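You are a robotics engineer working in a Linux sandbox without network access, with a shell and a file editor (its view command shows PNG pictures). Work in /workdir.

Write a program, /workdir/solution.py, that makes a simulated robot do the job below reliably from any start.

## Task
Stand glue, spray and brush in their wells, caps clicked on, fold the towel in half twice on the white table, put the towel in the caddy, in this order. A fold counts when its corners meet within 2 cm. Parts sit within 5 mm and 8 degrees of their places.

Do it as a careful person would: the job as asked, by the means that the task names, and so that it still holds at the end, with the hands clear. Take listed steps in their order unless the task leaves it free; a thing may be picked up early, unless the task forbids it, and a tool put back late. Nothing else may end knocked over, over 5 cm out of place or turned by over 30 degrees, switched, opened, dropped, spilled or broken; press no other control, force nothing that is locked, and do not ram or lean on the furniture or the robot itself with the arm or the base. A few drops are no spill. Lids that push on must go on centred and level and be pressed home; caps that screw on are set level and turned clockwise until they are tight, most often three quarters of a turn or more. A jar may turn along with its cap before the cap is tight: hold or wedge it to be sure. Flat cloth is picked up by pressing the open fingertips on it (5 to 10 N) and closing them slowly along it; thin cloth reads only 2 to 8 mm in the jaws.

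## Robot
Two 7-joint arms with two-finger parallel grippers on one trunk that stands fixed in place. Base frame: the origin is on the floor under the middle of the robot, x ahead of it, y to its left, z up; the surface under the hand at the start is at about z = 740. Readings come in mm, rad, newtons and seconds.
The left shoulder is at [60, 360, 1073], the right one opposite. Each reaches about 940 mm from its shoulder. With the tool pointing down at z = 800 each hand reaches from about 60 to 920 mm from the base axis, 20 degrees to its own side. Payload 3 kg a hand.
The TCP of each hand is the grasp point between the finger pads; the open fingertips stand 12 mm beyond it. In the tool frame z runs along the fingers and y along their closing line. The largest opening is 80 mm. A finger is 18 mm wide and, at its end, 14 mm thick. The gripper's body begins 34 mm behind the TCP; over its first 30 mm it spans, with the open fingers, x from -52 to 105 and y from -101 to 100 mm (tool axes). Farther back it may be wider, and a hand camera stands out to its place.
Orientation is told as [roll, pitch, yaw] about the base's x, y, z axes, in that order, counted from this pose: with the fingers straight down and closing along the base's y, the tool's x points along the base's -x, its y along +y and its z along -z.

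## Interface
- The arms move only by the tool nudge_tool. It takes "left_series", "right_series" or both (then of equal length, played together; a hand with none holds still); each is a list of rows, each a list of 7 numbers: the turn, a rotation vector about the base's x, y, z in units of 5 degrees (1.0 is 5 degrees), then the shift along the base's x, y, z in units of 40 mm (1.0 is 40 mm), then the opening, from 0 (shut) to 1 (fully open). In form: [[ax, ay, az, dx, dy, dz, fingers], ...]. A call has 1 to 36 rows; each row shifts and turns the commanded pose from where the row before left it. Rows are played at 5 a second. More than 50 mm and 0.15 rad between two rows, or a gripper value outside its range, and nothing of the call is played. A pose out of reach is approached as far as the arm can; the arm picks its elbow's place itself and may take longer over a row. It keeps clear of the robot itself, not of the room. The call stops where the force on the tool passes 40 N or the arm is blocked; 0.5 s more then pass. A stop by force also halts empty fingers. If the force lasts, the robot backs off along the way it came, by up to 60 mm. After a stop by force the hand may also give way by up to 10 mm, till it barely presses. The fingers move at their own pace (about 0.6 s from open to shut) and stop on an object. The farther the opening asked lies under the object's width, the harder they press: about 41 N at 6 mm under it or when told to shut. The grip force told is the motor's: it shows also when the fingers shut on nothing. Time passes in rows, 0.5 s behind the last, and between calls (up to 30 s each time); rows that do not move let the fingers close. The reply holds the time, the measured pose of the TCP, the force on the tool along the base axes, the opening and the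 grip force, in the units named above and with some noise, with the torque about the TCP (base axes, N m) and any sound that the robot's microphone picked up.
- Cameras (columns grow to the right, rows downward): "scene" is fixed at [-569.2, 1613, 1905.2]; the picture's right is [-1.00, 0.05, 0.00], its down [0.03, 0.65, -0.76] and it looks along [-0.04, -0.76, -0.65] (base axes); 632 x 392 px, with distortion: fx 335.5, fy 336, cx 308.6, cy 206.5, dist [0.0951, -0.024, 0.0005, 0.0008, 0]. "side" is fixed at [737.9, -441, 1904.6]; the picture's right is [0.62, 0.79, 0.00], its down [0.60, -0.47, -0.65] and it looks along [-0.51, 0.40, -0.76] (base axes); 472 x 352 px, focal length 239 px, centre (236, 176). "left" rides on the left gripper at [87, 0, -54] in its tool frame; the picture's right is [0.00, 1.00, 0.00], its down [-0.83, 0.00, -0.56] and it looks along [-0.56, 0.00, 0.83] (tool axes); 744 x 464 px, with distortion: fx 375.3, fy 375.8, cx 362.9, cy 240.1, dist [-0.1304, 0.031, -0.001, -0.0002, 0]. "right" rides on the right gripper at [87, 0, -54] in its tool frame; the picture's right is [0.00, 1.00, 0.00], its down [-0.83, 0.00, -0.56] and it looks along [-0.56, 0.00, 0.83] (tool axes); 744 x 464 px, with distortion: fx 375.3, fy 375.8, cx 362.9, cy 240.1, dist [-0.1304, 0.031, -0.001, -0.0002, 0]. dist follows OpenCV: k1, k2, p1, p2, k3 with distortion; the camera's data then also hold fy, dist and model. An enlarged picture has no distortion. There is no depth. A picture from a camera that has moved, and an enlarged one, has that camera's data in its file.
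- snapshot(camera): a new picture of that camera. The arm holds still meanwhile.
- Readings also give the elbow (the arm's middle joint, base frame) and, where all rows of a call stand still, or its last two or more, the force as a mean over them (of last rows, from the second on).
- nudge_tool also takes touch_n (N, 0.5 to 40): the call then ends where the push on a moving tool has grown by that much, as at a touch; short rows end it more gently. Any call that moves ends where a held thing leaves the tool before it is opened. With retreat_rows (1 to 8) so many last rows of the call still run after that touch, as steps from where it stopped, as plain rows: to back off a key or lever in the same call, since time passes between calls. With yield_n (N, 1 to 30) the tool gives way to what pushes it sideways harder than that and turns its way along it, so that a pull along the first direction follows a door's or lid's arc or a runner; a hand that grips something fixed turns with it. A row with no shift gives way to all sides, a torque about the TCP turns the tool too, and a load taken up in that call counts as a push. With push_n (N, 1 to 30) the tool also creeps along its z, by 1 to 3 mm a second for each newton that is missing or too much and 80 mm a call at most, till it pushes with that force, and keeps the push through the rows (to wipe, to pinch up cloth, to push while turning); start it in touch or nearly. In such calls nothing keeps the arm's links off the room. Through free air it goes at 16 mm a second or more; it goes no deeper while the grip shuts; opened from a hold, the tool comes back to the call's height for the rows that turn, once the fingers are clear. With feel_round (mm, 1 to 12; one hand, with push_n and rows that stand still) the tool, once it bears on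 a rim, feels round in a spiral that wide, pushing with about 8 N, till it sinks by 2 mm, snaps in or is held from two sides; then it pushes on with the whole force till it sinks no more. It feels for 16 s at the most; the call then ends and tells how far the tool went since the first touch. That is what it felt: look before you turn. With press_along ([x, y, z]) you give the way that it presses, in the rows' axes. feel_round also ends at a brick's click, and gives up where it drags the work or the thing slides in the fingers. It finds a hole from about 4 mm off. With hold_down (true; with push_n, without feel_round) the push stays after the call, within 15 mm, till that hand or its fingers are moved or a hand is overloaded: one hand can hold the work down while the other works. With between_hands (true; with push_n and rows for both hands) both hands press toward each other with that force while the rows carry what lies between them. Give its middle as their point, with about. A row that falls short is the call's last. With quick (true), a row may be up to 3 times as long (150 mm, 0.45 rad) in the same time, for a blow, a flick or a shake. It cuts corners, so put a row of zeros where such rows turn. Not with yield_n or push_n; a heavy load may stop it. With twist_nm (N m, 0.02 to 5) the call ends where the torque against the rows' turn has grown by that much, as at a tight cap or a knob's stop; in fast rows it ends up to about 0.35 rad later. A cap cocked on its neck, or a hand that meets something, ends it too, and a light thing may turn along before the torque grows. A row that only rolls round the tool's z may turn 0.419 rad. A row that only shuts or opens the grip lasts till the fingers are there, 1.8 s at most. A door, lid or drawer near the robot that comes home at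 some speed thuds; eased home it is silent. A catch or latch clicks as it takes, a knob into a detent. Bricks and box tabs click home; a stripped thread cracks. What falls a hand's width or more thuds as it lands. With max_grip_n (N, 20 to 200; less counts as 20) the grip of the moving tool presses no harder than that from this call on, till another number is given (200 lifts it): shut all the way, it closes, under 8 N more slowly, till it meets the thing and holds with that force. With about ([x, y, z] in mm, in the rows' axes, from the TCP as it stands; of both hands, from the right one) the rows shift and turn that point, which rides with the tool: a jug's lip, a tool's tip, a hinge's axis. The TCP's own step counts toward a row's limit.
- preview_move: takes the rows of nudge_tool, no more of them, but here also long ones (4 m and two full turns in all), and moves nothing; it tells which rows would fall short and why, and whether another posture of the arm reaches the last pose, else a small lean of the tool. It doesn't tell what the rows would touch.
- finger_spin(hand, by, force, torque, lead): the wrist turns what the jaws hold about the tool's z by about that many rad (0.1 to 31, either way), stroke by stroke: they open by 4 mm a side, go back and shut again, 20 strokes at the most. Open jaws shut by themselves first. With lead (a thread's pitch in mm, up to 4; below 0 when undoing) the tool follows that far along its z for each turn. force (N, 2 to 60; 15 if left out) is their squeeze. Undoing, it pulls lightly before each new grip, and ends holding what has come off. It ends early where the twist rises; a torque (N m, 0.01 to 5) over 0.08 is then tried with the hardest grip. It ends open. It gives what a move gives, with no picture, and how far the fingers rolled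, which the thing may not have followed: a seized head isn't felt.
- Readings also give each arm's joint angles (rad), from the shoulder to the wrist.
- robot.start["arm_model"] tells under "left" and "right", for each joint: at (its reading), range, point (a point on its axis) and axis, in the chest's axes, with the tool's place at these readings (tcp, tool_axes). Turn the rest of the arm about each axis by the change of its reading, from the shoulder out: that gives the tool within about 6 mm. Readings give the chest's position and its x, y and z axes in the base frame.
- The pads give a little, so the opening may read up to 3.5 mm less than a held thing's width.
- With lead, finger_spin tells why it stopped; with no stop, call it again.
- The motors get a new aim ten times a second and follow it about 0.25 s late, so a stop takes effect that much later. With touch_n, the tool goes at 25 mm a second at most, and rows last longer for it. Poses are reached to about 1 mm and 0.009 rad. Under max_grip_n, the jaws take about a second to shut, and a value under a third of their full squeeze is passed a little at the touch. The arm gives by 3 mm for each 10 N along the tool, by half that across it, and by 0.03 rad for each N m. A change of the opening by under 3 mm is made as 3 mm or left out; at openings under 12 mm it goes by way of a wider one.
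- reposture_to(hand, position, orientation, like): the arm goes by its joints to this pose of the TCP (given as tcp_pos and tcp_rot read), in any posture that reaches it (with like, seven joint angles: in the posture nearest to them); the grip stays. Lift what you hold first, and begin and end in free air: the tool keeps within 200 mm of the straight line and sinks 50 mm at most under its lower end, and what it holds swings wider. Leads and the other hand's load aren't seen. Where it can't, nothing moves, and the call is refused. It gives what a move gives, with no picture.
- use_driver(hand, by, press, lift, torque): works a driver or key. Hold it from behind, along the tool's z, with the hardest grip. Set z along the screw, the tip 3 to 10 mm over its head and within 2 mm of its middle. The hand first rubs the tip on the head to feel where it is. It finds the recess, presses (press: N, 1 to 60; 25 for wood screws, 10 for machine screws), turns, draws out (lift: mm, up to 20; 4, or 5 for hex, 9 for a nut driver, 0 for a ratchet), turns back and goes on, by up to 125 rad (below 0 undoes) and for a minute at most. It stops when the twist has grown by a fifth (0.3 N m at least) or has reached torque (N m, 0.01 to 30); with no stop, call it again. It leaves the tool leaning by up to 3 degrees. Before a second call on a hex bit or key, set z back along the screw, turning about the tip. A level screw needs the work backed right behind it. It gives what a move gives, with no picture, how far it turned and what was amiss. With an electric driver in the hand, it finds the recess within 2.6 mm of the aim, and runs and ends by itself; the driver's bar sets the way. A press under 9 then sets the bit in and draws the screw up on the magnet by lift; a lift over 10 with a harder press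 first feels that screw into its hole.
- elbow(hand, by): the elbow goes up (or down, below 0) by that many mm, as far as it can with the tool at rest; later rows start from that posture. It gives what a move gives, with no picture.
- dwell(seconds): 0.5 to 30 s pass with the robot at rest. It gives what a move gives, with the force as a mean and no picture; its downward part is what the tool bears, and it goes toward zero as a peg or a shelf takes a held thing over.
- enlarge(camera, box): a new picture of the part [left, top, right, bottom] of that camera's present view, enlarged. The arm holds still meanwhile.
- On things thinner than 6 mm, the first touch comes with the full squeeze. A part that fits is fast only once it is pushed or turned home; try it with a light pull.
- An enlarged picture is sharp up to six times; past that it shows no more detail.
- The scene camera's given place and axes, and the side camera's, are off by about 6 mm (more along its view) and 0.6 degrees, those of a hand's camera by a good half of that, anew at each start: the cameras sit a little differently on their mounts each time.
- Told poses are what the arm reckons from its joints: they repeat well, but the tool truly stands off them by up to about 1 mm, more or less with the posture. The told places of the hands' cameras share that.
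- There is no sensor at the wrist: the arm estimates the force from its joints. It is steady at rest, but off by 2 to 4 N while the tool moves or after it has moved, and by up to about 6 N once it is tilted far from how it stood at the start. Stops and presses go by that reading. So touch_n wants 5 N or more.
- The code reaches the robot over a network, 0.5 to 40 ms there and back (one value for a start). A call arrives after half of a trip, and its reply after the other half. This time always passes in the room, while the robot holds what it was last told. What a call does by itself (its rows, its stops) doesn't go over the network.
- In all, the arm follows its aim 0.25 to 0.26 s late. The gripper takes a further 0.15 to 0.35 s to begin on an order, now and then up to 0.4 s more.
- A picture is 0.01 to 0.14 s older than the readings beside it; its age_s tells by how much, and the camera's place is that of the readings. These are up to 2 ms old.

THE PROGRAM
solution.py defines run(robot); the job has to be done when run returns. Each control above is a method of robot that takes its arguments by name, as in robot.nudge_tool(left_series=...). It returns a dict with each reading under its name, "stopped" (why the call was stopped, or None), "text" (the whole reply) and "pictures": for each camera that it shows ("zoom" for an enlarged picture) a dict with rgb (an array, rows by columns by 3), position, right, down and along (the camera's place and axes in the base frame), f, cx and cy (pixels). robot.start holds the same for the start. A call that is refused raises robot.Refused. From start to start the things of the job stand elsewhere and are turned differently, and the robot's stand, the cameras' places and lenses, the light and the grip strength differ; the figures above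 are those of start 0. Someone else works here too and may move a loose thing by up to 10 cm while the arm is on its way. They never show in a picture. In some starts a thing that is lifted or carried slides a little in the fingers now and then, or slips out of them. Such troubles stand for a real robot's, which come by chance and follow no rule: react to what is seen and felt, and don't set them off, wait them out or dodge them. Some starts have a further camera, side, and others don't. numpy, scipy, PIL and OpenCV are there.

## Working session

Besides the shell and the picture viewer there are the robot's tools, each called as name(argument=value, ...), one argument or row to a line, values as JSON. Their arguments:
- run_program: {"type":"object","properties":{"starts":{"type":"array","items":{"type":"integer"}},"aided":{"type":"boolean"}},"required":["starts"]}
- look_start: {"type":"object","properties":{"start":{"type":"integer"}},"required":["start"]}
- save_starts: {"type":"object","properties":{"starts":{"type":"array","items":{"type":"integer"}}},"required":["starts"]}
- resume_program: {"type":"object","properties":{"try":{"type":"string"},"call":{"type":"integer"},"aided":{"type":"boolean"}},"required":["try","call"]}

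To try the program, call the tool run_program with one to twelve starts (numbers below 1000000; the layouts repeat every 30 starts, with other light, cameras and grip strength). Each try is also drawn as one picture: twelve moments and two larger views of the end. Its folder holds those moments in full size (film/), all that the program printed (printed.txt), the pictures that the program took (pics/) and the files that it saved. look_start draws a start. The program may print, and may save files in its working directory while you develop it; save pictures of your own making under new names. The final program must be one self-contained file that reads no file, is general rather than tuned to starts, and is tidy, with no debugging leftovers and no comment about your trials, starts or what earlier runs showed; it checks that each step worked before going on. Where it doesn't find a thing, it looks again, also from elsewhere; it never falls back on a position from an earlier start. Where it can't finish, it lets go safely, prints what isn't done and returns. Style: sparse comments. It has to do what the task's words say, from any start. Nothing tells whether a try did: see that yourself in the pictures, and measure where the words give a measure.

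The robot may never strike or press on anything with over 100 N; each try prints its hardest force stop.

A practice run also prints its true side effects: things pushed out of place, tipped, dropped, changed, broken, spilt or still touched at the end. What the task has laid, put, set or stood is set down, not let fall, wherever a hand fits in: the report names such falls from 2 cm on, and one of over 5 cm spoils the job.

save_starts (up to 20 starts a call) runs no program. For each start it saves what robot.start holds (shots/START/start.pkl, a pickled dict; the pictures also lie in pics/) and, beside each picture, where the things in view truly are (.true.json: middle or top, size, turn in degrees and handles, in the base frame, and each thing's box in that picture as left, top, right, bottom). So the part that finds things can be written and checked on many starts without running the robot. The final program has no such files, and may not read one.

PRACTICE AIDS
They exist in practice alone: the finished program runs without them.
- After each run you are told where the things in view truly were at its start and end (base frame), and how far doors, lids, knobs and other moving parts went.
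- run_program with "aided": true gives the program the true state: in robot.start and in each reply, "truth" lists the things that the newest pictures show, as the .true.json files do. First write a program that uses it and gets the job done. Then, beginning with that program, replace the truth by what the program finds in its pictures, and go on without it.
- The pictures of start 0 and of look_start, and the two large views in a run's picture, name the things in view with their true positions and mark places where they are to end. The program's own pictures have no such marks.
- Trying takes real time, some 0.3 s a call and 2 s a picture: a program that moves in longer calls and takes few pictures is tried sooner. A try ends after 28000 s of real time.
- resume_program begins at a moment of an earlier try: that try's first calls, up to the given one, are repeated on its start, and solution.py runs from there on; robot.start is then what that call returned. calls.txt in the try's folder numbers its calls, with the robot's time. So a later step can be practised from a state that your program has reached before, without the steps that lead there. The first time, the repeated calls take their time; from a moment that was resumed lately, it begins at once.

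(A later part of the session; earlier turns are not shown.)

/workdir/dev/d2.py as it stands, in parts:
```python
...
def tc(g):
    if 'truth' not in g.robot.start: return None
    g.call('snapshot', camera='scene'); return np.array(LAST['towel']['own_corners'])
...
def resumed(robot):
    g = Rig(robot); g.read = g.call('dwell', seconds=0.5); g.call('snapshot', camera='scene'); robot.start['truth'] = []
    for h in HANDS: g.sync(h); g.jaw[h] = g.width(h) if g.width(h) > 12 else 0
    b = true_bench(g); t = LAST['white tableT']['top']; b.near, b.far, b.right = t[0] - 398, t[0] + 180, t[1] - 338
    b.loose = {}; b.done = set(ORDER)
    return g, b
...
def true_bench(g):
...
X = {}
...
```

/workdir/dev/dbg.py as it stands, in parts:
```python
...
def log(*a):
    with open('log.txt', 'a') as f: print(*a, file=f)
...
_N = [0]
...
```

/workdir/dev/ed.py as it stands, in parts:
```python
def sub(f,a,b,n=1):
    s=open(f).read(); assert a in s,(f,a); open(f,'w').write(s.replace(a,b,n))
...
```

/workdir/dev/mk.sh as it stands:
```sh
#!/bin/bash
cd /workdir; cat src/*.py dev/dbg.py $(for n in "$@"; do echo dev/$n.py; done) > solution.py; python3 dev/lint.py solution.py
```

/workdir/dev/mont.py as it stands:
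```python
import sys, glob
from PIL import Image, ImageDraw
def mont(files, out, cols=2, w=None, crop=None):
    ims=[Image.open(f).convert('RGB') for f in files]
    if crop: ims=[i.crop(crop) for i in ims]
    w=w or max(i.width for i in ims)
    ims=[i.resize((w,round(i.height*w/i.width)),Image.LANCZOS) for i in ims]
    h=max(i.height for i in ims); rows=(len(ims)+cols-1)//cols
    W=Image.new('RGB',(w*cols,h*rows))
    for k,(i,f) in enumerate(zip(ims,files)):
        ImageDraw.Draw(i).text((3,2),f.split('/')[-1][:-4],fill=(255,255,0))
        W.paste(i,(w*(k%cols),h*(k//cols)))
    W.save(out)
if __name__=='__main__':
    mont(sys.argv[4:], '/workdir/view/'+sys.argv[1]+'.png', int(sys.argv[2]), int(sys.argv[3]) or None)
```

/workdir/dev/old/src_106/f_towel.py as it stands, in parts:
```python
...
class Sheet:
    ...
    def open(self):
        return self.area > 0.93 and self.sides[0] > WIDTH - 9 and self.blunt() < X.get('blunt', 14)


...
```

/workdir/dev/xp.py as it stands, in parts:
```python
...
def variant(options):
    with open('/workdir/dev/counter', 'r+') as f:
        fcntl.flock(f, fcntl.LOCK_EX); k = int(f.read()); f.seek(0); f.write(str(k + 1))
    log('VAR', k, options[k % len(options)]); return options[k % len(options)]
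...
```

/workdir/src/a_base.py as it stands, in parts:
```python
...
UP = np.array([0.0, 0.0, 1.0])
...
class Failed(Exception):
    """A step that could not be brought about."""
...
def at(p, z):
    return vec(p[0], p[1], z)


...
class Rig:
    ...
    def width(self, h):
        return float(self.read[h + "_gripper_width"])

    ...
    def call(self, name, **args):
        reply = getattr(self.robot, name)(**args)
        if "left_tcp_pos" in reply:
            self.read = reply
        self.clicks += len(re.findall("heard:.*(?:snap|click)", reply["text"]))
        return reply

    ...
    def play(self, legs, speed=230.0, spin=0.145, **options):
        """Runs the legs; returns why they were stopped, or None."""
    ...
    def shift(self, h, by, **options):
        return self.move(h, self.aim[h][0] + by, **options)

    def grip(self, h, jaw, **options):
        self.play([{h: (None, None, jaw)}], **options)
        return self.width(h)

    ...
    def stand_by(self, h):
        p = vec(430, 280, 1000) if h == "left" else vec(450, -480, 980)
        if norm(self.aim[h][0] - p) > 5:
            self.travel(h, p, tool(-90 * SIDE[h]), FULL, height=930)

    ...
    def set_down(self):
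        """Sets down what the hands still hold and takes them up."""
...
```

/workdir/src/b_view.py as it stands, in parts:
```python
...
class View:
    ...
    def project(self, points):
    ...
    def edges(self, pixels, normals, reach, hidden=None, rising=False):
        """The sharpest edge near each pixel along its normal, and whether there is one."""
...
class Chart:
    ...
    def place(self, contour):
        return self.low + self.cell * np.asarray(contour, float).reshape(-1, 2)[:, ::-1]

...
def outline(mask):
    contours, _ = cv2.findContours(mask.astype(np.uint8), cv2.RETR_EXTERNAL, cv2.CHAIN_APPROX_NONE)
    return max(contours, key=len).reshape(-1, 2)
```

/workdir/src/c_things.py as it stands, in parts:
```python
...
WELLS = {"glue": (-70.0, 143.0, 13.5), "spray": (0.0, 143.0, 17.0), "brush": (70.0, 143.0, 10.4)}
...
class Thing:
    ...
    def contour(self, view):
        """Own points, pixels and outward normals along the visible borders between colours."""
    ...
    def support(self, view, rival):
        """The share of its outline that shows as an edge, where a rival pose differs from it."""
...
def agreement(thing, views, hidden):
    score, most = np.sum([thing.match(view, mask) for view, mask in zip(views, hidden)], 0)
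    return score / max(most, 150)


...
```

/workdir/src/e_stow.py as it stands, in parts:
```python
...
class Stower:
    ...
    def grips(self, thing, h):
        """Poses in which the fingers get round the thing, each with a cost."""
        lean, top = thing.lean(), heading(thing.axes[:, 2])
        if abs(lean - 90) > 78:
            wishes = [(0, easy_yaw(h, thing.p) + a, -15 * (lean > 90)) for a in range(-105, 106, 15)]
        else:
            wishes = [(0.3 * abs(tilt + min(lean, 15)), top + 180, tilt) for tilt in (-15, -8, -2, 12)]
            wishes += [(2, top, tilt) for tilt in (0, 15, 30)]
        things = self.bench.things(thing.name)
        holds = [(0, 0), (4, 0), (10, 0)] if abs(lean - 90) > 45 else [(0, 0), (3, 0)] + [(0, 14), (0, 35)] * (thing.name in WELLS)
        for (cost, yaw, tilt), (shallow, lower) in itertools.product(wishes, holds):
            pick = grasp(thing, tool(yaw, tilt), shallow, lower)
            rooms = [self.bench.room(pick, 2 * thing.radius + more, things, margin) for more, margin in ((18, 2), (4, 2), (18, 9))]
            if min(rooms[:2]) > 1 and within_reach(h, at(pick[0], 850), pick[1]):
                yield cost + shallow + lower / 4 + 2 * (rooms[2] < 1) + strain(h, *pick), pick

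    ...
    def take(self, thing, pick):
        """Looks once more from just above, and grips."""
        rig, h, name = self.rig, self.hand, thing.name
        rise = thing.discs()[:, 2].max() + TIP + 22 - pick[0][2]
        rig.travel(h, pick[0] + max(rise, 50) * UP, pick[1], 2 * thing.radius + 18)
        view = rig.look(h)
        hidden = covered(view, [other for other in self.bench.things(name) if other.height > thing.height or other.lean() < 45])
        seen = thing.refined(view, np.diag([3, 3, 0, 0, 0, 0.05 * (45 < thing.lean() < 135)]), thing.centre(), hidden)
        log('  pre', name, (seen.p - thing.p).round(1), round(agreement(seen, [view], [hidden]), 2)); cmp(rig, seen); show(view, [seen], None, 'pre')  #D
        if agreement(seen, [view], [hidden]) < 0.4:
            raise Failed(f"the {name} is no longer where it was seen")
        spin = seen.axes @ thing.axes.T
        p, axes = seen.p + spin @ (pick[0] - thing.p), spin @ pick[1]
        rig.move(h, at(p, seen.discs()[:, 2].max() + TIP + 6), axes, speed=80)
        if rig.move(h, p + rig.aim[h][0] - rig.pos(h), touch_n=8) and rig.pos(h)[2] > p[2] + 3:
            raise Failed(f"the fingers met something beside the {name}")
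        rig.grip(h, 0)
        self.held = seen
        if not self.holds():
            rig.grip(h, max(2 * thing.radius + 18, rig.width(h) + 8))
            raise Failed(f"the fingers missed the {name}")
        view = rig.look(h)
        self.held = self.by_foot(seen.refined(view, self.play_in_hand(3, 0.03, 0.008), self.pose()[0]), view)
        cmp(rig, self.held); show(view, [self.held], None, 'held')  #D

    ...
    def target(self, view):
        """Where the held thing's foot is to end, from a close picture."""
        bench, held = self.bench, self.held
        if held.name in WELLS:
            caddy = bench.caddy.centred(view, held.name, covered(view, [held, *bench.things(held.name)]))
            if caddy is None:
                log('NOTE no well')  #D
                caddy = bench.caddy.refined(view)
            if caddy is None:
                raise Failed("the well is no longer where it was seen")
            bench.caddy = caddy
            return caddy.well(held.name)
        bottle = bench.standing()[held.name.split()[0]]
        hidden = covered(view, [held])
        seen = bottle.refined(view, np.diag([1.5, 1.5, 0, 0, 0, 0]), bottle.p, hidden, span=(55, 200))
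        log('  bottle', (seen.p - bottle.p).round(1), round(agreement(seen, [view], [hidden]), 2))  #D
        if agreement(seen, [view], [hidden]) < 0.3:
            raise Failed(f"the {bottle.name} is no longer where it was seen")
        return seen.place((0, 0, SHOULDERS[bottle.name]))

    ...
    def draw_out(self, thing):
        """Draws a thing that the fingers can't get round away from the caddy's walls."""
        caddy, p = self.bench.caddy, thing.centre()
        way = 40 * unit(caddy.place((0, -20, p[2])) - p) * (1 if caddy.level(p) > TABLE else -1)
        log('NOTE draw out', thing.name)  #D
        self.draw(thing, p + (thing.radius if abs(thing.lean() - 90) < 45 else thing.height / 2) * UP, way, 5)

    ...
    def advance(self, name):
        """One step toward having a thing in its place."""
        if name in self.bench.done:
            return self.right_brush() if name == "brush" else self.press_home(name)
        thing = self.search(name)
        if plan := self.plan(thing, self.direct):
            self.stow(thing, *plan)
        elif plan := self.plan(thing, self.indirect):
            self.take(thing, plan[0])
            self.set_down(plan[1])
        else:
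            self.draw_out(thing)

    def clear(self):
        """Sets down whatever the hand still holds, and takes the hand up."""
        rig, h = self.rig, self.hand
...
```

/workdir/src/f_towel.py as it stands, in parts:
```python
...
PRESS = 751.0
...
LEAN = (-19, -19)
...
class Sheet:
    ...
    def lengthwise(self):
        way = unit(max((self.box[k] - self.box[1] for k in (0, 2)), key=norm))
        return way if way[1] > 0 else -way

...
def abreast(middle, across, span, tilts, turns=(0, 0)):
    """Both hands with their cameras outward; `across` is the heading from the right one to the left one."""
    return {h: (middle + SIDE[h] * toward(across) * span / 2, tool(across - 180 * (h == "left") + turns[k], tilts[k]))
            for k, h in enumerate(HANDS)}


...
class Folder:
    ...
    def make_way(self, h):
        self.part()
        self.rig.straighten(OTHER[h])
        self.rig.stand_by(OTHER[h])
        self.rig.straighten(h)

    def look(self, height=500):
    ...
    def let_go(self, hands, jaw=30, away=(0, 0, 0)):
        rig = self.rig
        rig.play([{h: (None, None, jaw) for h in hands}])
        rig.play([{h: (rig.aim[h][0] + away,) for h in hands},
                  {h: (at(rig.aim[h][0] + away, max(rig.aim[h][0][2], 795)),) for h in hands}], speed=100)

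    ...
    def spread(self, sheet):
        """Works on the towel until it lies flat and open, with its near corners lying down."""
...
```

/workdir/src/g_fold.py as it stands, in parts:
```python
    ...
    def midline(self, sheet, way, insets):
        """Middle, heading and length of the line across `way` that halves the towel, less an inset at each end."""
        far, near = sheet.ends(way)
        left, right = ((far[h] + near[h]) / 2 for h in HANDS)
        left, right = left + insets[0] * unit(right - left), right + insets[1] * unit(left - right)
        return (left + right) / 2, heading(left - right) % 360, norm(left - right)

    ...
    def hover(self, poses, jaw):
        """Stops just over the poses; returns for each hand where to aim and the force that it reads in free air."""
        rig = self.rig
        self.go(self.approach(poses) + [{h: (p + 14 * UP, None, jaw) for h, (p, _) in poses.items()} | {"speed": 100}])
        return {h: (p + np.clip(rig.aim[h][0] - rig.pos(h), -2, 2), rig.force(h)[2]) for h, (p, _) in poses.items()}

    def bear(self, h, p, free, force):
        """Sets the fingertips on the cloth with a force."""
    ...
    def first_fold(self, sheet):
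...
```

```bash
cd /workdir; python3 dev/mont.py a 2 800 runs/118_start73/dbg_188_pre.jpg runs/118_start73/dbg_266_pre.jpg $(ls runs/118_start76/pics/*left.png | sed -n '9p;10p'); ls runs/118_start76/pics | head -30 | tr '\n' ' '; cat src/c_things.py | sed -n 1,362p
```

```text
000_left.json 000_left.png 000_right.json 000_right.png 000_scene.json 000_scene.png 000_side.json 000_side.png 003_left.json 003_left.png 007_right.json 007_right.png 013_left.json 013_left.png 017_left.json 017_left.png 022_left.json 022_left.png 027_left.json 027_left.png 028_scene.json 028_scene.png 034_left.json 034_left.png 035_scene.json 035_scene.png 039_side.json 039_side.png 045_left.json 045_left.png 

# ---------------------------------------------------------------- the caddy

FLOOR, RIM, BLOCK = 744.0, 762.0, 772.0
WELLS = {"glue": (-70.0, 143.0, 13.5), "spray": (0.0, 143.0, 17.0), "brush": (70.0, 143.0, 10.4)}


def caddy_edges():
    """Points on the caddy's upper edges, their dark-to-bright normals, and which belong to wells."""
    rays = np.array([toward(a) for a in range(0, 360, 9)])
    points = [vec(x, y, BLOCK) + r * rays for x, y, r in WELLS.values()]
    normals = [rays] * 3
    sides = [((-100, 170, BLOCK), (100, 170, BLOCK), 90, 30), ((-100, -107, RIM), (100, -107, RIM), -90, 20)]
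    for s, out in ((1, 0), (-1, 180)):
        sides += [((110 * s, 112, BLOCK), (110 * s, 164, BLOCK), out, 10), ((107 * s, -100, RIM), (107 * s, 90, RIM), out, 20)]
    for a, b, out, count in sides:
        points.append(np.linspace(a, b, count))
        normals.append(np.tile(toward(out), (count, 1)))
    points = np.vstack(points)
    return points, np.vstack(normals), np.arange(len(points)) < 3 * len(rays)


class Caddy:
    """The caddy at x, y (the middle of its tray) and yaw."""

    POINTS, NORMALS, IN_WELL = caddy_edges()

    def __init__(self, pose):
        self.pose, self.origin, self.axes = vec(*pose), at(pose, 0), turn(UP, pose[2])
        self.normals = self.NORMALS @ self.axes.T

    def place(self, local):
        return np.asarray(local, float) @ self.axes.T + self.origin

    def local(self, points):
        return (points - self.origin) @ self.axes

    def well(self, name):
        return self.place((*WELLS[name][:2], FLOOR))

    def level(self, points, margin=0.0):
        """Height of the caddy or the table under the points."""
        x, y, _ = np.moveaxis(self.local(points), -1, 0)
        inside = (abs(x) < 110 + margin) & (abs(y - 30) < 140 + margin)
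        return np.select([~inside, y > 106 - margin, np.maximum(abs(x), abs(y)) > 104 - margin], [TABLE, BLOCK, RIM], FLOOR)

    def points(self, view):
        """The edges that show against their background: of a side that faces the camera, that is its foot."""
        points = self.place(self.POINTS)
        points[~self.IN_WELL & (np.sum((view.eye - points) * self.normals, 1) > 0), 2] = TABLE
        return points

    def contrast(self, view, light, gap):
        """How well the outer edges show, and how well those of the wells do."""
        rise = [view.sample(light, (self.points(view) + d * self.normals)[None], np.nan)[0] for d in (-gap, gap)]
        rise = np.nan_to_num(np.clip(rise[1] - rise[0], -0.2, 0.7))
        return float(rise[~self.IN_WELL].mean()), float(rise[self.IN_WELL].mean())

    def snapped(self, view):
        """The pose nearby that suits this picture best, as a first guess for its edges."""
        light = np.where(view.open, np.log(view.image.mean(2) + 0.05), np.nan).astype(np.float32)
        pose = self.pose
        for gap, steps in ((8, (4, 4, 2)), (4, (2, 2, 1)), (2, (1, 1, 0.5))):
            pose, _ = climb(lambda q: np.dot(Caddy(q).contrast(view, light, gap), (1, 0.3)), pose, steps, 2)
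        return Caddy(pose), Caddy(pose).contrast(view, light, 3)

    def observe(self, view, reach, hidden):
        points = self.points(view)
        pixels = view.project(points)
        along = view.project(points + np.cross(UP, self.normals)) - pixels
        normals = along[:, ::-1] * (1, -1) / (np.linalg.norm(along, axis=1, keepdims=True) + 1e-9)
        normals *= np.sign(np.sum(normals * (view.project(points + self.normals) - pixels), 1))[:, None]
        return normals, *view.edges(pixels, normals, reach, hidden, rising=True)

    def fitted(self, view, hidden, used, moves, reaches):
        """The caddy moved to fit some of its edges, with how many of them fit and how many could."""
        caddy = self
        for reach in reaches:
            normals, edges, found, seen = caddy.observe(view, reach, hidden)

            def misfit(q):
                return np.sum((view.project(Caddy(caddy.pose + q @ moves).points(view)) - edges) * normals, 1)[found & used]

            q = least_squares(lambda q: np.r_[misfit(q), q], np.zeros(len(moves)), loss="soft_l1", f_scale=0.2 * reach).x
            good, caddy = np.sum(abs(misfit(q)) < 1.3), Caddy(caddy.pose + q @ moves)
        log('  caddy', good, np.sum(seen & used), caddy.pose.round(1))  #D
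        return caddy, good, np.sum(seen & used)

    def refined(self, view):
        """The caddy as this picture has it, or None if it isn't about here."""
        caddy, good, most = self.snapped(view)[0].fitted(view, None, ~self.IN_WELL, 10 * np.eye(3), (5, 3, 2))
        return caddy if good > max(30, 0.55 * most) else None

    def centred(self, view, name, hidden):
        """The caddy shifted so that one well fits a close picture, or None if the well isn't there."""
        own = np.arange(len(self.POINTS)) // 40 == list(WELLS).index(name)
        for x, y in sorted(itertools.product((0, -4, 4), repeat=2), key=norm):
            caddy, good, most = Caddy(self.pose + (x, y, 0)).fitted(view, hidden, own, 3 * np.eye(3)[:2], (8, 4, 2))
            if good >= max(10, 0.6 * most):
                return caddy
        return None


def find_caddy(view, last=None):
    """The empty wells tell which way round it stands; once they are taken, its last pose does."""
    chart = Chart((100, -700), (950, 800), 2.0)
    blue = view.sample((view.tones["blue"] & view.open).astype(np.uint8), chart.points(RIM))
    for blob in blobs(cv2.morphologyEx(blue, cv2.MORPH_CLOSE, np.ones((5, 5))), 4000)[:2]:
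        middle, _, angle = cv2.minAreaRect(chart.place(outline(blob)).astype(np.float32))
        guesses = [Caddy((*(middle - 30 * toward(yaw + 90)[:2]), yaw)) for yaw in angle + np.arange(0, 360, 90)
                   if last is None or abs(wrap(yaw - last.pose[2])) <= 90]
        caddy, (outer, wells) = max((guess.snapped(view) for guess in guesses), key=lambda t: sum(t[1]))
        log('  find', round(outer, 2), round(wells, 2), caddy.pose.round())  #D
        if outer > 0.22 and (last or wells > 0.2):
            return caddy
    return None


# ---------------------------------------------------------------- loose things

def drum(radius, low, high):
    return np.array([at(radius * toward(a), z) for z in (low, high) for a in range(0, 360, 10)])


def slab(width, depth, low, high):
    return np.array(list(itertools.product((-width / 2, width / 2), (-depth / 2, depth / 2), (low, high))), float)


# Convex parts stacked along z from the foot; the longest one gives a thing its colour.
PARTS = {
    "glue": [("white", drum(13, 1.4, 8.2)), ("purple", drum(13.35, 8.2, 61.5)), ("white", drum(13, 61.5, 64)),
             ("white", drum(10.6, 64, 77)), ("white", drum(9, 77, 83.5))],
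    "spray": [("white", drum(16.5, 1.4, 8)), ("green", drum(16.85, 8, 65.4)), ("white", drum(16.5, 65.4, 70)),
              ("white", drum(13.5, 70, 81.4)), ("white", drum(7, 81.4, 96))],
    "brush": [("red", slab(15, 15.2, 0, 75)), ("red", slab(15.2, 29.6, 75, 86.7)), ("yellow", slab(11.5, 26.5, 86.7, 103))],
    "glue cap": [("purple", drum(13, 0, 26.8))],
    "spray cap": [("green", drum(16.4, 0, 32))],
}
SHOULDERS = {"glue": 64.0, "spray": 70.0}


class Thing:
    """A loose thing with its foot at p; the third of its axes runs up through it."""

    def __init__(self, name, p, axes=None, parts=None):
        self.name, self.p, self.axes = name, p, np.eye(3) if axes is None else axes
        self.parts = parts or PARTS[name]
        self.colour, body = max(self.parts, key=lambda part: np.ptp(part[1][:, 2]))
        self.radius, self.middle = body[:, 1].max(), body[:, 2].mean()
        self.height = self.parts[-1][1][:, 2].max()

    def place(self, local):
        return np.asarray(local, float) @ self.axes.T + self.p

    def centre(self):
        return self.place((0, 0, self.height / 2))

    def skin(self):
        return self.place(np.vstack([corners for _, corners in self.parts]))

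    def lean(self):
        return math.degrees(math.acos(np.clip(self.axes[2, 2], -1, 1)))

    def moved(self, by, pivot):
        spin = spun(by[3:])
        return Thing(self.name, pivot + by[:3] + spin @ (self.p - pivot), spin @ self.axes, self.parts)

    def carried(self, start, end):
        """Where it is once the hand that holds it has gone from one pose to another."""
        return self.moved(np.r_[end[0] - start[0], twist(start[1], end[1])], start[0])

    def discs(self):
        """Level discs (x, y, top, radius) that cover it from above."""
        rows = []
        for _, corners in self.parts:
            radius = np.hypot(corners[:, 0], corners[:, 1]).max()
            for z in np.linspace(corners[:, 2].min(), corners[:, 2].max(), 2 + int(np.ptp(corners[:, 2]) / 8)):
                rows.append([*self.place((0, 0, z)) + UP * radius * math.sin(math.radians(self.lean())), radius])
        return np.array(rows)

    def hulls(self, view):
        """Colour, corners and their pixels for each part's outline, from the farthest part to the nearest."""
        eye = (view.eye - self.p) @ self.axes[:, 2]
        hulls = []
        for colour, corners in sorted(self.parts, key=lambda part: -max(part[1][:, 2].min() - eye, eye - part[1][:, 2].max())):
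            pixels = view.project(self.place(corners))
            keep = cv2.convexHull(pixels.astype(np.float32), returnPoints=False)[:, 0]
            hulls.append((colour, corners[keep], pixels[keep]))
        return hulls

    def paint(self, view, hulls=None):
        """Each pixel's part, counted from 1 in the order of the hulls."""
        canvas = np.zeros(view.open.shape, np.uint8)
        for k, (_, _, pixels) in enumerate(hulls or self.hulls(view)):
            cv2.fillConvexPoly(canvas, np.round(16 * pixels).astype(np.int32), k + 1, shift=4)
        return canvas

    def match(self, view, hidden):
        """How many pixels speak for this pose, less those against it, and how many could."""
        hulls = self.hulls(view)
        canvas = self.paint(view, hulls)
        u, v, w, h = cv2.boundingRect(canvas)
        box = np.s_[v:v + h, u:u + w]
        canvas = canvas[box] * (view.open[box] & ~hidden[box])
        score = most = 0.0
        # A glossy label loses its colour when it is seen along its length.
        facing = norm(np.cross(unit(view.eye - self.place((0, 0, self.middle))), self.axes[:, 2]))
        sure = np.clip(2.5 * facing - 0.6, 0.1, 1) if self.name in ("glue", "spray") else 1.0
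        for k, (colour, _, _) in enumerate(hulls):
            hits = view.tones[colour][box][canvas == k + 1]
            gain, loss = {"white": (0.5, 0.7), "yellow": (1.0, 0.3)}.get(colour, (1.0, sure))
            score += gain * hits.sum() - loss * (~hits).sum()
            most += gain * (hits.sum() + min(loss / gain, 1) * (~hits).sum())
        return score, most

    def contour(self, view):
        """Own points, pixels and outward normals along the visible borders between colours."""
        hulls = self.hulls(view)
        canvas = self.paint(view, hulls)
        colours = np.array([""] + [hull[0] for hull in hulls])
        points, normals = [], []
        for k, (colour, corners, pixels) in enumerate(hulls):
            for a, b, pa, pb in zip(corners, np.roll(corners, -1, 0), pixels, np.roll(pixels, -1, 0)):
                count = max(1, round(norm(pb - pa) / 4))
                normal = unit((pb - pa)[::-1] * (1, -1))
                normal *= np.sign(normal @ (pa - pixels.mean(0)))
                for f in (np.arange(count) + 0.5) / count:
                    inner, outer = (np.round(pa + f * (pb - pa) + d * normal).astype(int)[::-1] for d in (-1.5, 2))
                    if all((0 <= i).all() and (i < canvas.shape).all() for i in (inner, outer)):
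                        beside = canvas[tuple(outer)]
                        if canvas[tuple(inner)] == k + 1 and beside <= k and colours[beside] != colour:
                            points.append(a + f * (b - a))
                            normals.append(normal)
        return np.reshape(points, (-1, 3)), np.reshape(normals, (-1, 2))

    def support(self, view, rival):
        """The share of its outline that shows as an edge, where a rival pose differs from it."""
        points, normals = self.contour(view)
        pixels = view.project(self.place(points))
        differs = abs(np.sum((view.project(rival.place(points)) - pixels) * normals, 1)) > 2.5
        if differs.sum() < 4:
            return 1.0
        _, found, seen = view.edges(pixels[differs], normals[differs], 1.5)
        return found[seen].mean() if seen.any() else 1.0

    def refined(self, view, moves, pivot, hidden=None, span=(-1, 200)):
        """The pose that fits the edges within a span of its height; each of the moves is a likely shift and turn."""
        q = np.zeros(len(moves))
        for reach in (5, 3, 2):
            now = self.moved(q @ moves, pivot)
            points, normals = now.contour(view)
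            within = (points[:, 2] > span[0]) & (points[:, 2] < span[1])
            if within.sum() < 8:
                break
            points, normals = points[within], normals[within]
            edges, found, _ = view.edges(view.project(now.place(points)), normals, reach, hidden)
            weight = 2 * math.sqrt(15 / max(found.sum(), 15))

            def misfit(z):
                pixels = view.project(self.moved(z @ moves, pivot).place(points))
                return np.r_[weight * np.arcsinh(np.sum((pixels - edges) * normals, 1)[found]), z]

            q = least_squares(misfit, q).x
        return self.moved(q @ moves, pivot)


def agreement(thing, views, hidden):
    score, most = np.sum([thing.match(view, mask) for view, mask in zip(views, hidden)], 0)
    return score / max(most, 150)


def covered(view, things):
    mask = np.zeros(view.open.shape, np.uint8)
    for thing in things:
        mask |= thing.paint(view)
    return cv2.dilate(mask, np.ones((5, 5))) > 0


def stowed(name, caddy, capped=False, yaw=0.0):
    """What shows of a thing that stands in its well."""
    parts = [(colour, np.maximum(corners, (-99, -99, BLOCK - FLOOR))) for colour, corners in PARTS[name]
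             if corners[:, 2].max() > BLOCK - FLOOR and not (capped and corners[:, 2].max() > SHOULDERS[name])]
    if capped:
        parts += [(colour, corners + SHOULDERS[name] * UP) for colour, corners in PARTS[name + " cap"]]
    return Thing(name, caddy.well(name), turn(UP, yaw), parts)


def brush_poses(caddy):
    """The ways in which the brush can be in its well: upright, or fallen against a side."""
    poses = [stowed("brush", caddy, False, yaw) for yaw in range(0, 180, 15)]
    for yaw, way in itertools.product((0, 90), range(0, 360, 45)):
        fall = math.radians(11) * np.cross(UP, toward(caddy.pose[2] + way))
        poses.append(stowed("brush", caddy, False, caddy.pose[2] + yaw).moved(np.r_[0, 0, 0, fall], caddy.well("brush") + 14 * UP))
    return poses


def resting(name, caddy, q):
    """A thing with its coloured middle over q: upright, or with its top toward q[2], then lifted, raised and rolled."""
    thing = Thing(name, at(q, 0))
    ground = float(caddy.level(thing.p))
    if len(q) == 2:
        sunk = name in WELLS and any(norm(at(caddy.well(w), 0) - thing.p) < 6 for w in WELLS)
        return Thing(name, at(q, FLOOR if sunk else ground))
    lift, pitch, roll = (*q, 0, 0, 0)[3:6]
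    across = np.cross(toward(q[2]), UP)
    axes = turn(across, pitch) @ np.column_stack([UP, across, toward(q[2])]) @ turn(UP, roll)
    ground = FLOOR if ground == RIM or len(q) > 3 else ground
    return Thing(name, at(q, ground + lift + thing.radius) - thing.middle * axes[:, 2], axes)


def open_end_down(cap, views):
    """The cap or the cap turned end for end, as the shading of its ends tells: the open one is dark inside."""
    votes = []
    for view, (z, way) in itertools.product(views, ((0, -1), (cap.height, 1))):
        seen = cap.refined(view, np.diag([1.5, 1.5, 0, 0, 0, 0.03]), cap.centre())
        facing = way * unit(view.eye - cap.centre()) @ cap.axes[:, 2]
        light = np.where(view.open, np.log(view.image.mean(2) + 0.02), np.nan).astype(np.float32)
        rings = view.sample(light, seen.place([drum(f * cap.radius, z, z) for f in (0.3, 0.55, 0.85, 0.93)]), np.nan)
        if facing > 0.3 and np.isfinite(rings).all():
            hollow = np.median(rings[2:].max(0)) - np.percentile(rings[:2], 35)
            log('  hollow', cap.name, way, round(facing, 2), round(float(hollow), 2))  #D
            votes.append(way * facing * np.clip(hollow - 0.18, -0.18, 0.3))
    return cap.moved(np.r_[0, 0, 0, math.pi * cap.axes[:, 0]], cap.centre()) if sum(votes) > 0 else cap


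def find_thing(name, views, caddy, others):
    """The resting pose that suits the views best, or None."""
    hidden = [covered(view, others) for view in views]
    model = Thing(name, np.zeros(3))

    def score(q):
        thing = resting(name, caddy, q)
        return sum(thing.match(view, mask)[0] for view, mask in zip(views, hidden))

    starts = []
    for view, mask in zip(views, hidden):
        for blob, ground in itertools.product(blobs(view.tones[model.colour] & view.open & ~mask, 120)[:5], (FLOOR, BLOCK)):
            pixel = np.argwhere(blob).mean(0)[::-1]
            upright, flat = (view.on_level(pixel, ground + z)[0] for z in (model.middle, model.radius))
            if norm(flat[:2] - caddy.pose[:2]) < 650 and (ground == FLOOR or caddy.level(flat, 25) > FLOOR):
                along = max(range(0, 360, 15), key=lambda a: score([*flat[:2], a]))
                for a in (along, along + 180):
                    starts.append(max(([*(flat + d * toward(a))[:2], a] for d in range(-20, 21, 5)), key=score))
                starts += [upright[:2]] * (name != "brush")
    fits = [climb(score, q, (4, 4, 10)[:len(q)], 3) for q in sorted(starts, key=score)[-6:]]
    if not fits:
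        return None
    q, value = max(fits, key=lambda fit: fit[1] * (1.04 if len(fit[0]) == 2 else 1))
    if len(views) > 1 and agreement(resting(name, caddy, q), views, hidden) < 0.8:
        rolls = (0, 45, 90, 135) if name == "brush" else (0,)
        propped = [(*fit[0], *more) for fit in fits if len(fit[0]) == 3
                   for more in itertools.product((4, 15, 28), (-25, 3, 25, 55), rolls)]
        for start in sorted(propped, key=score)[-3:]:
            trial, worth = climb(score, start, (4, 4, 10, 4, 10, 20), 3)
            if worth / 1.12 > value and abs(trial[4]) < 70 and trial[3] > -2:
                q, value = trial, worth / 1.12
    thing = resting(name, caddy, q)
    log('  agree', name, round(agreement(thing, views, hidden), 2), np.round(q))  #D
    if agreement(thing, views, hidden) < 0.4:
        return None
    return thing if name in WELLS else open_end_down(thing, views)
```

View /workdir/view/a.png

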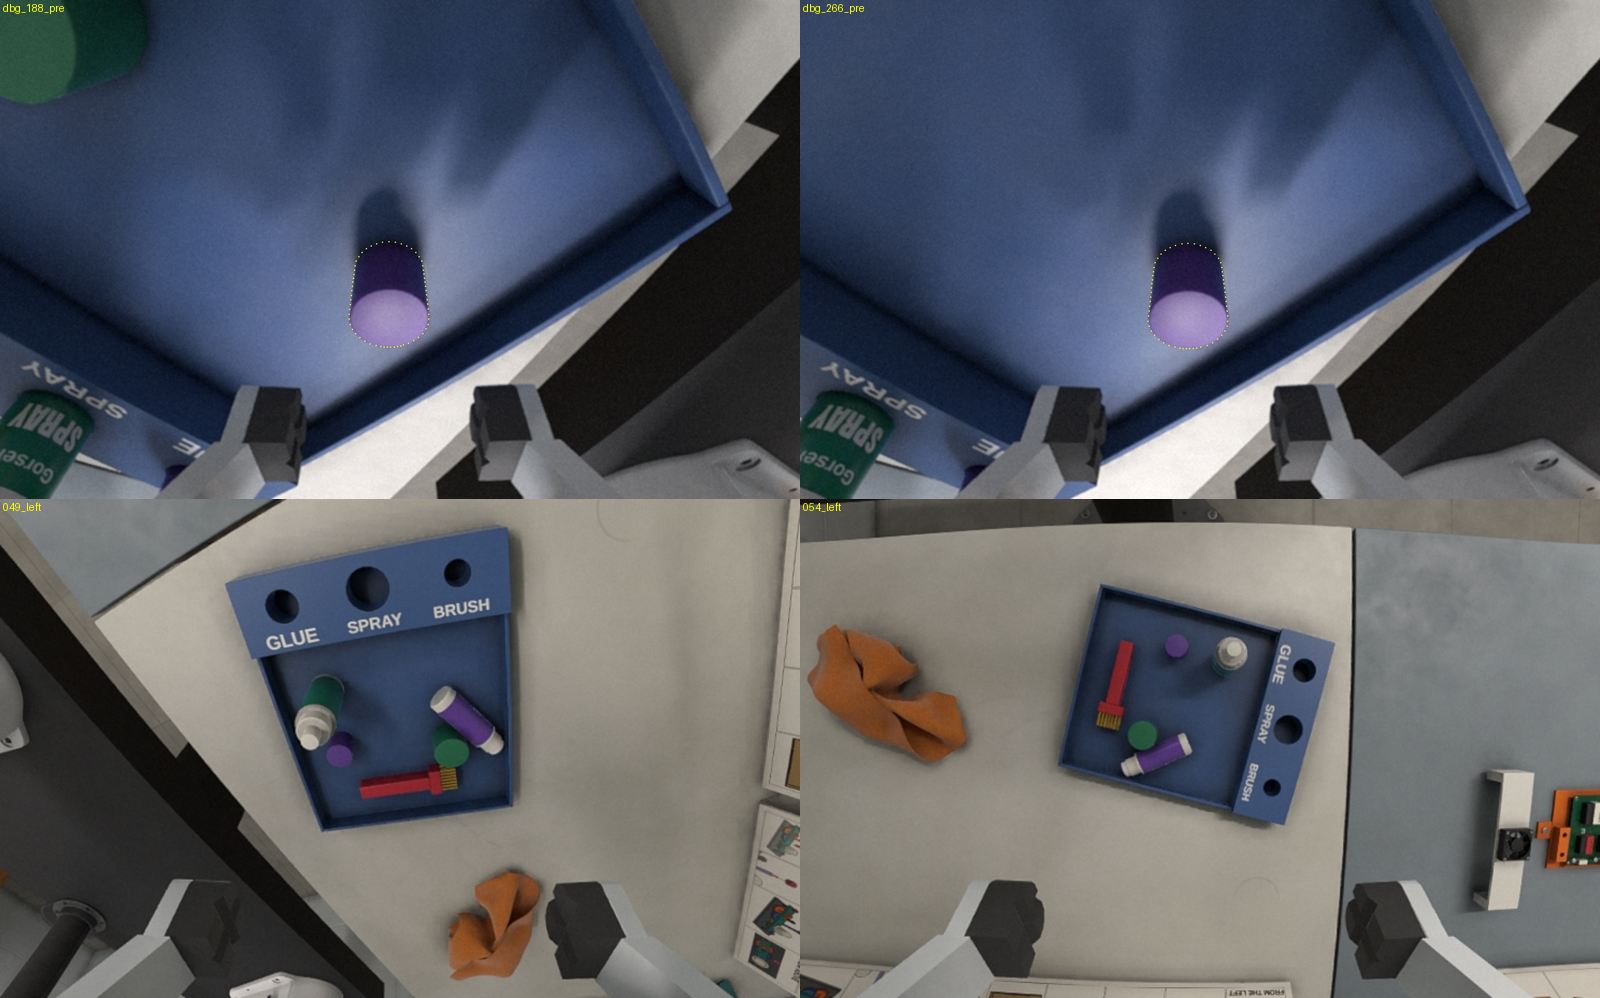

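```bash
cd /workdir; cp -r src dev/old/src_118; cat dev/ed.py; cat > /tmp/p1.py <<'EOF'
exec(open('/workdir/dev/ed.py').read())
sub(C, '''    def support(self, view, rival):
        """The share of its outline that shows as an edge, where a rival pose differs from it."""
        points, normals = self.contour(view)
        pixels = view.project(self.place(points))
        differs = abs(np.sum((view.project(rival.place(points)) - pixels) * normals, 1)) > 2.5
        if differs.sum() < 4:
            return 1.0
        _, found, seen = view.edges(pixels[differs], normals[differs], 1.5)
        return found[seen].mean() if seen.any() else 1.0
''', '''    def support(self, view, rival):
        """The share of its outline that shows as an edge, where a rival pose differs from it."""
        points, normals = self.contour(view)
        pixels = view.project(self.place(points))
        differs = abs(np.sum((view.project(rival.place(points)) - pixels) * normals, 1)) > 2.5
        if differs.sum() < 4:
            return 1.0
        _, found, seen = view.edges(pixels[differs], normals[differs], 1.5)
        return found[seen].mean() if seen.any() else 1.0

    def shows(self, view, hidden, least):
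        """Whether it is here by its colours or, where glare takes those away, by its outline."""
        points, normals = self.contour(view)
        _, found, seen = view.edges(view.project(self.place(points)), normals, 1.5, hidden)
        colours = agreement(self, [view], [hidden])
        log('  shows', round(colours, 2), found.sum(), seen.sum())  #D
        return colours >= least or colours > -0.5 and found.sum() > max(20, 0.75 * seen.sum())
''')
sub(E, "        if agreement(seen, [view], [hidden]) < 0.4:\n", "        if not seen.shows(view, hidden, 0.4):\n")
sub(E, "        if agreement(seen, [view], [hidden]) < 0.3:\n", "        if not seen.shows(view, hidden, 0.3):\n")
sub(E, "holds = [(0, 0), (4, 0), (10, 0)] if abs(lean - 90) > 45 else [(0, 0), (3, 0)] + [(0, 14), (0, 35)] * (thing.name in WELLS)", "holds = [(0, 0), (4, 0), (10, 0)] if abs(lean - 90) > 45 else [(0, 0), (3, 0)] + [(0, 14), (0, 35)] * (thing.name in WELLS)")
sub(E, '''            self.draw_out(thing)

''', '''            self.draw_out(thing)
            raise Failed(f"the fingers had no room round the {name}")

''')
EOF
python3 /tmp/p1.py; grep -n "def edges" -A32 src/b_view.py
```

```text
def sub(f,a,b,n=1):
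    s=open(f).read(); assert a in s,(f,a); open(f,'w').write(s.replace(a,b,n))
def between(f,a,z,b):
    s=open(f).read(); i=s.index(a); j=s.index(z,i) if z else len(s); open(f,'w').write(s[:i]+b+s[j:])
A,B,C,D,E,F,G,H,I=['/workdir/src/%s.py'%n for n in 'a_base b_view c_things d_bench e_stow f_towel g_fold h_carry i_run'.split()]
42:    def edges(self, pixels, normals, reach, hidden=None, rising=False):
43-        """The sharpest edge near each pixel along its normal, and whether there is one."""
44-        steps = np.arange(-reach - 2, reach + 2.01, 0.25)
45-        grid = (pixels[:, None] + normals[:, None] * steps[:, None]).astype(np.float32)
46-        profile = cv2.remap(np.sqrt(self.image), grid[..., 0], grid[..., 1], cv2.INTER_CUBIC)
47-        slope = 4 * ndimage.gaussian_filter1d(profile, 3, axis=1, order=1)[:, 8:-8]
48-        sharp = slope.sum(2) / 3 ** 0.5 if rising else np.linalg.norm(slope, axis=2)
49-        best = sharp.argmax(1)
50-        clear = (self.open if hidden is None else self.open & ~hidden).astype(np.uint8)
51-        seen = cv2.remap(clear, grid[..., 0], grid[..., 1], cv2.INTER_NEAREST).all(1)
52-        found = seen & (best > 0) & (best < sharp.shape[1] - 1) & (sharp.max(1) > 0.025)
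53-        return pixels + normals * steps[8:-8][best][:, None], found, seen
54-
55-
56-class Camera:
57-    """A hand camera, whose true seat on the gripper is found from the outline of the open pads."""
58-
59-    PADS = np.array([(6.7, s * (40 + d), 11.4, 0, -1) for s in (-1, 1) for d in (2, 3.5, 5, 6.5, 8)]
60-                    + [(x, s * 40, z, -s, 0) for s in (-1, 1)
61-                       for x, z in ((-4.4, 11.4), (-5.6, 10.9), (-6.5, 10.2), (-7.1, 9.2), (-7.6, 8.1))])
62-    SPREAD = vec(2.2, 2.2, 4.2, 0.005, 0.005, 0.005)
63-
64-    def __init__(self, view, p, axes):
65-        self.told = (view.eye - p) @ axes, axes.T @ view.axes
66-        self.error, self.pads, self.tuned = np.zeros(6), None, False
67-
68-    def seat(self, view, error, p=np.zeros(3), axes=np.eye(3)):
69-        """Moves the view to where the camera is with that error, which counts in likely spreads."""
70-        (eye, own), error = self.told, error * self.SPREAD
71-        view.eye, view.axes = p + axes @ (eye + own @ error[:3]), axes @ own @ spun(error[3:])
72-        return view
73-
74-    def misfit(self, view, error, edges, found):
```

```bash
cd /workdir; cat > dev/e61.py <<'EOF'
def zj(g, note, h='left'):
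    z = g.call('enlarge', camera=h, box=[243, 230, 483, 462])['pictures']['zoom']['rgb']; cv2.imwrite('pic_%03d_%s.jpg' % (_N[0], note), np.clip(255 * (z[..., ::-1] / 200.) ** 0.6, 0, 255).astype(np.uint8))
V = dict(base={}, slow=dict(slow=14), to5=dict(to=5.0), cross=dict(cross=1, alone=1, il=12, lean=(0, 0), jaw=44, F=9), wide=dict(jaw=80), flat=dict(alone=1, il=18, lean=(0, 0), F=10))
def trial(f, s, k, name):
    g = f.rig; v = dict(il=38, lean=LEAN, jaw=41, F=12, to=0, slow=0, cross=0, alone=0) | V[name]
    way = s.lengthwise(); middle, across, span = f.midline(s, way, (v['il'], 12)); middle = middle + way * k * s.sides[1] / 16.15
    def P(z):
        p = abreast(at(middle, z), across, span, v['lean'], (-90 * v['cross'], 0))
        return {'left': p['left']} if v['alone'] else p
    poses = P(PRESS + 3); c = tc(g)
    if v['alone']: f.make_way('left')
    marks = f.hover(poses, v['jaw']); down = {}
    if not v['alone']:
        f.bear('right', *marks['right'], 11); g.grip('right', 0, max_grip_n=20); down['right'] = g.aim['right']; g.shift('right', 18 * UP, speed=40)
    f.bear('left', *marks['left'], v['F'])
    if v['slow']: g.play([{'left': (None, None, 12), 'rows': v['slow'], 'slow': True}], max_grip_n=20)
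    g.grip('left', v['to'], max_grip_n=20 if not v['to'] else 200); w0 = g.width('left'), g.read['left_grip_force']
    down['left'] = g.aim['left']
    g.play([P(780)], speed=60); w1 = g.width('left'), g.read['left_grip_force']
    take(g, c, 'up'); zj(g, name)
    if v['to']: g.grip('left', 0, max_grip_n=20)
    log('RES', name, k, w0, w1, g.width('left'), g.width('right'))
    g.play([down], speed=40); f.let_go(list(poses), v['jaw'])
def main(robot):
    g, b = resumed(robot); f = Folder(b)
    b.loose = true_bench(g).loose; b.done = set(); n = variant(list(range(6)))
    g.stand_by("left"); look = f.look; f.curl = lambda s: 0
    def limited(*a):
        if g.read['time'] > 260 and not X.get('strip'): raise Failed('late')
        return look(*a)
    f.look = limited
    s = f.spread(f.look()); X['strip'] = 1; f.first_fold(s); names = list(V)
    for j, k in enumerate((0, 3, -3, 6, -6)):
        s = f.look(420)
        try: trial(f, s, k, names[(n + j) % 6])
        except Failed as e: log('NOTE', e); g.set_down()
EOF
echo 0 > dev/counter; bash dev/mk.sh d2 xp e61
```

```text
NO ATTR held setter 1018
NO ATTR f seek 2324
```

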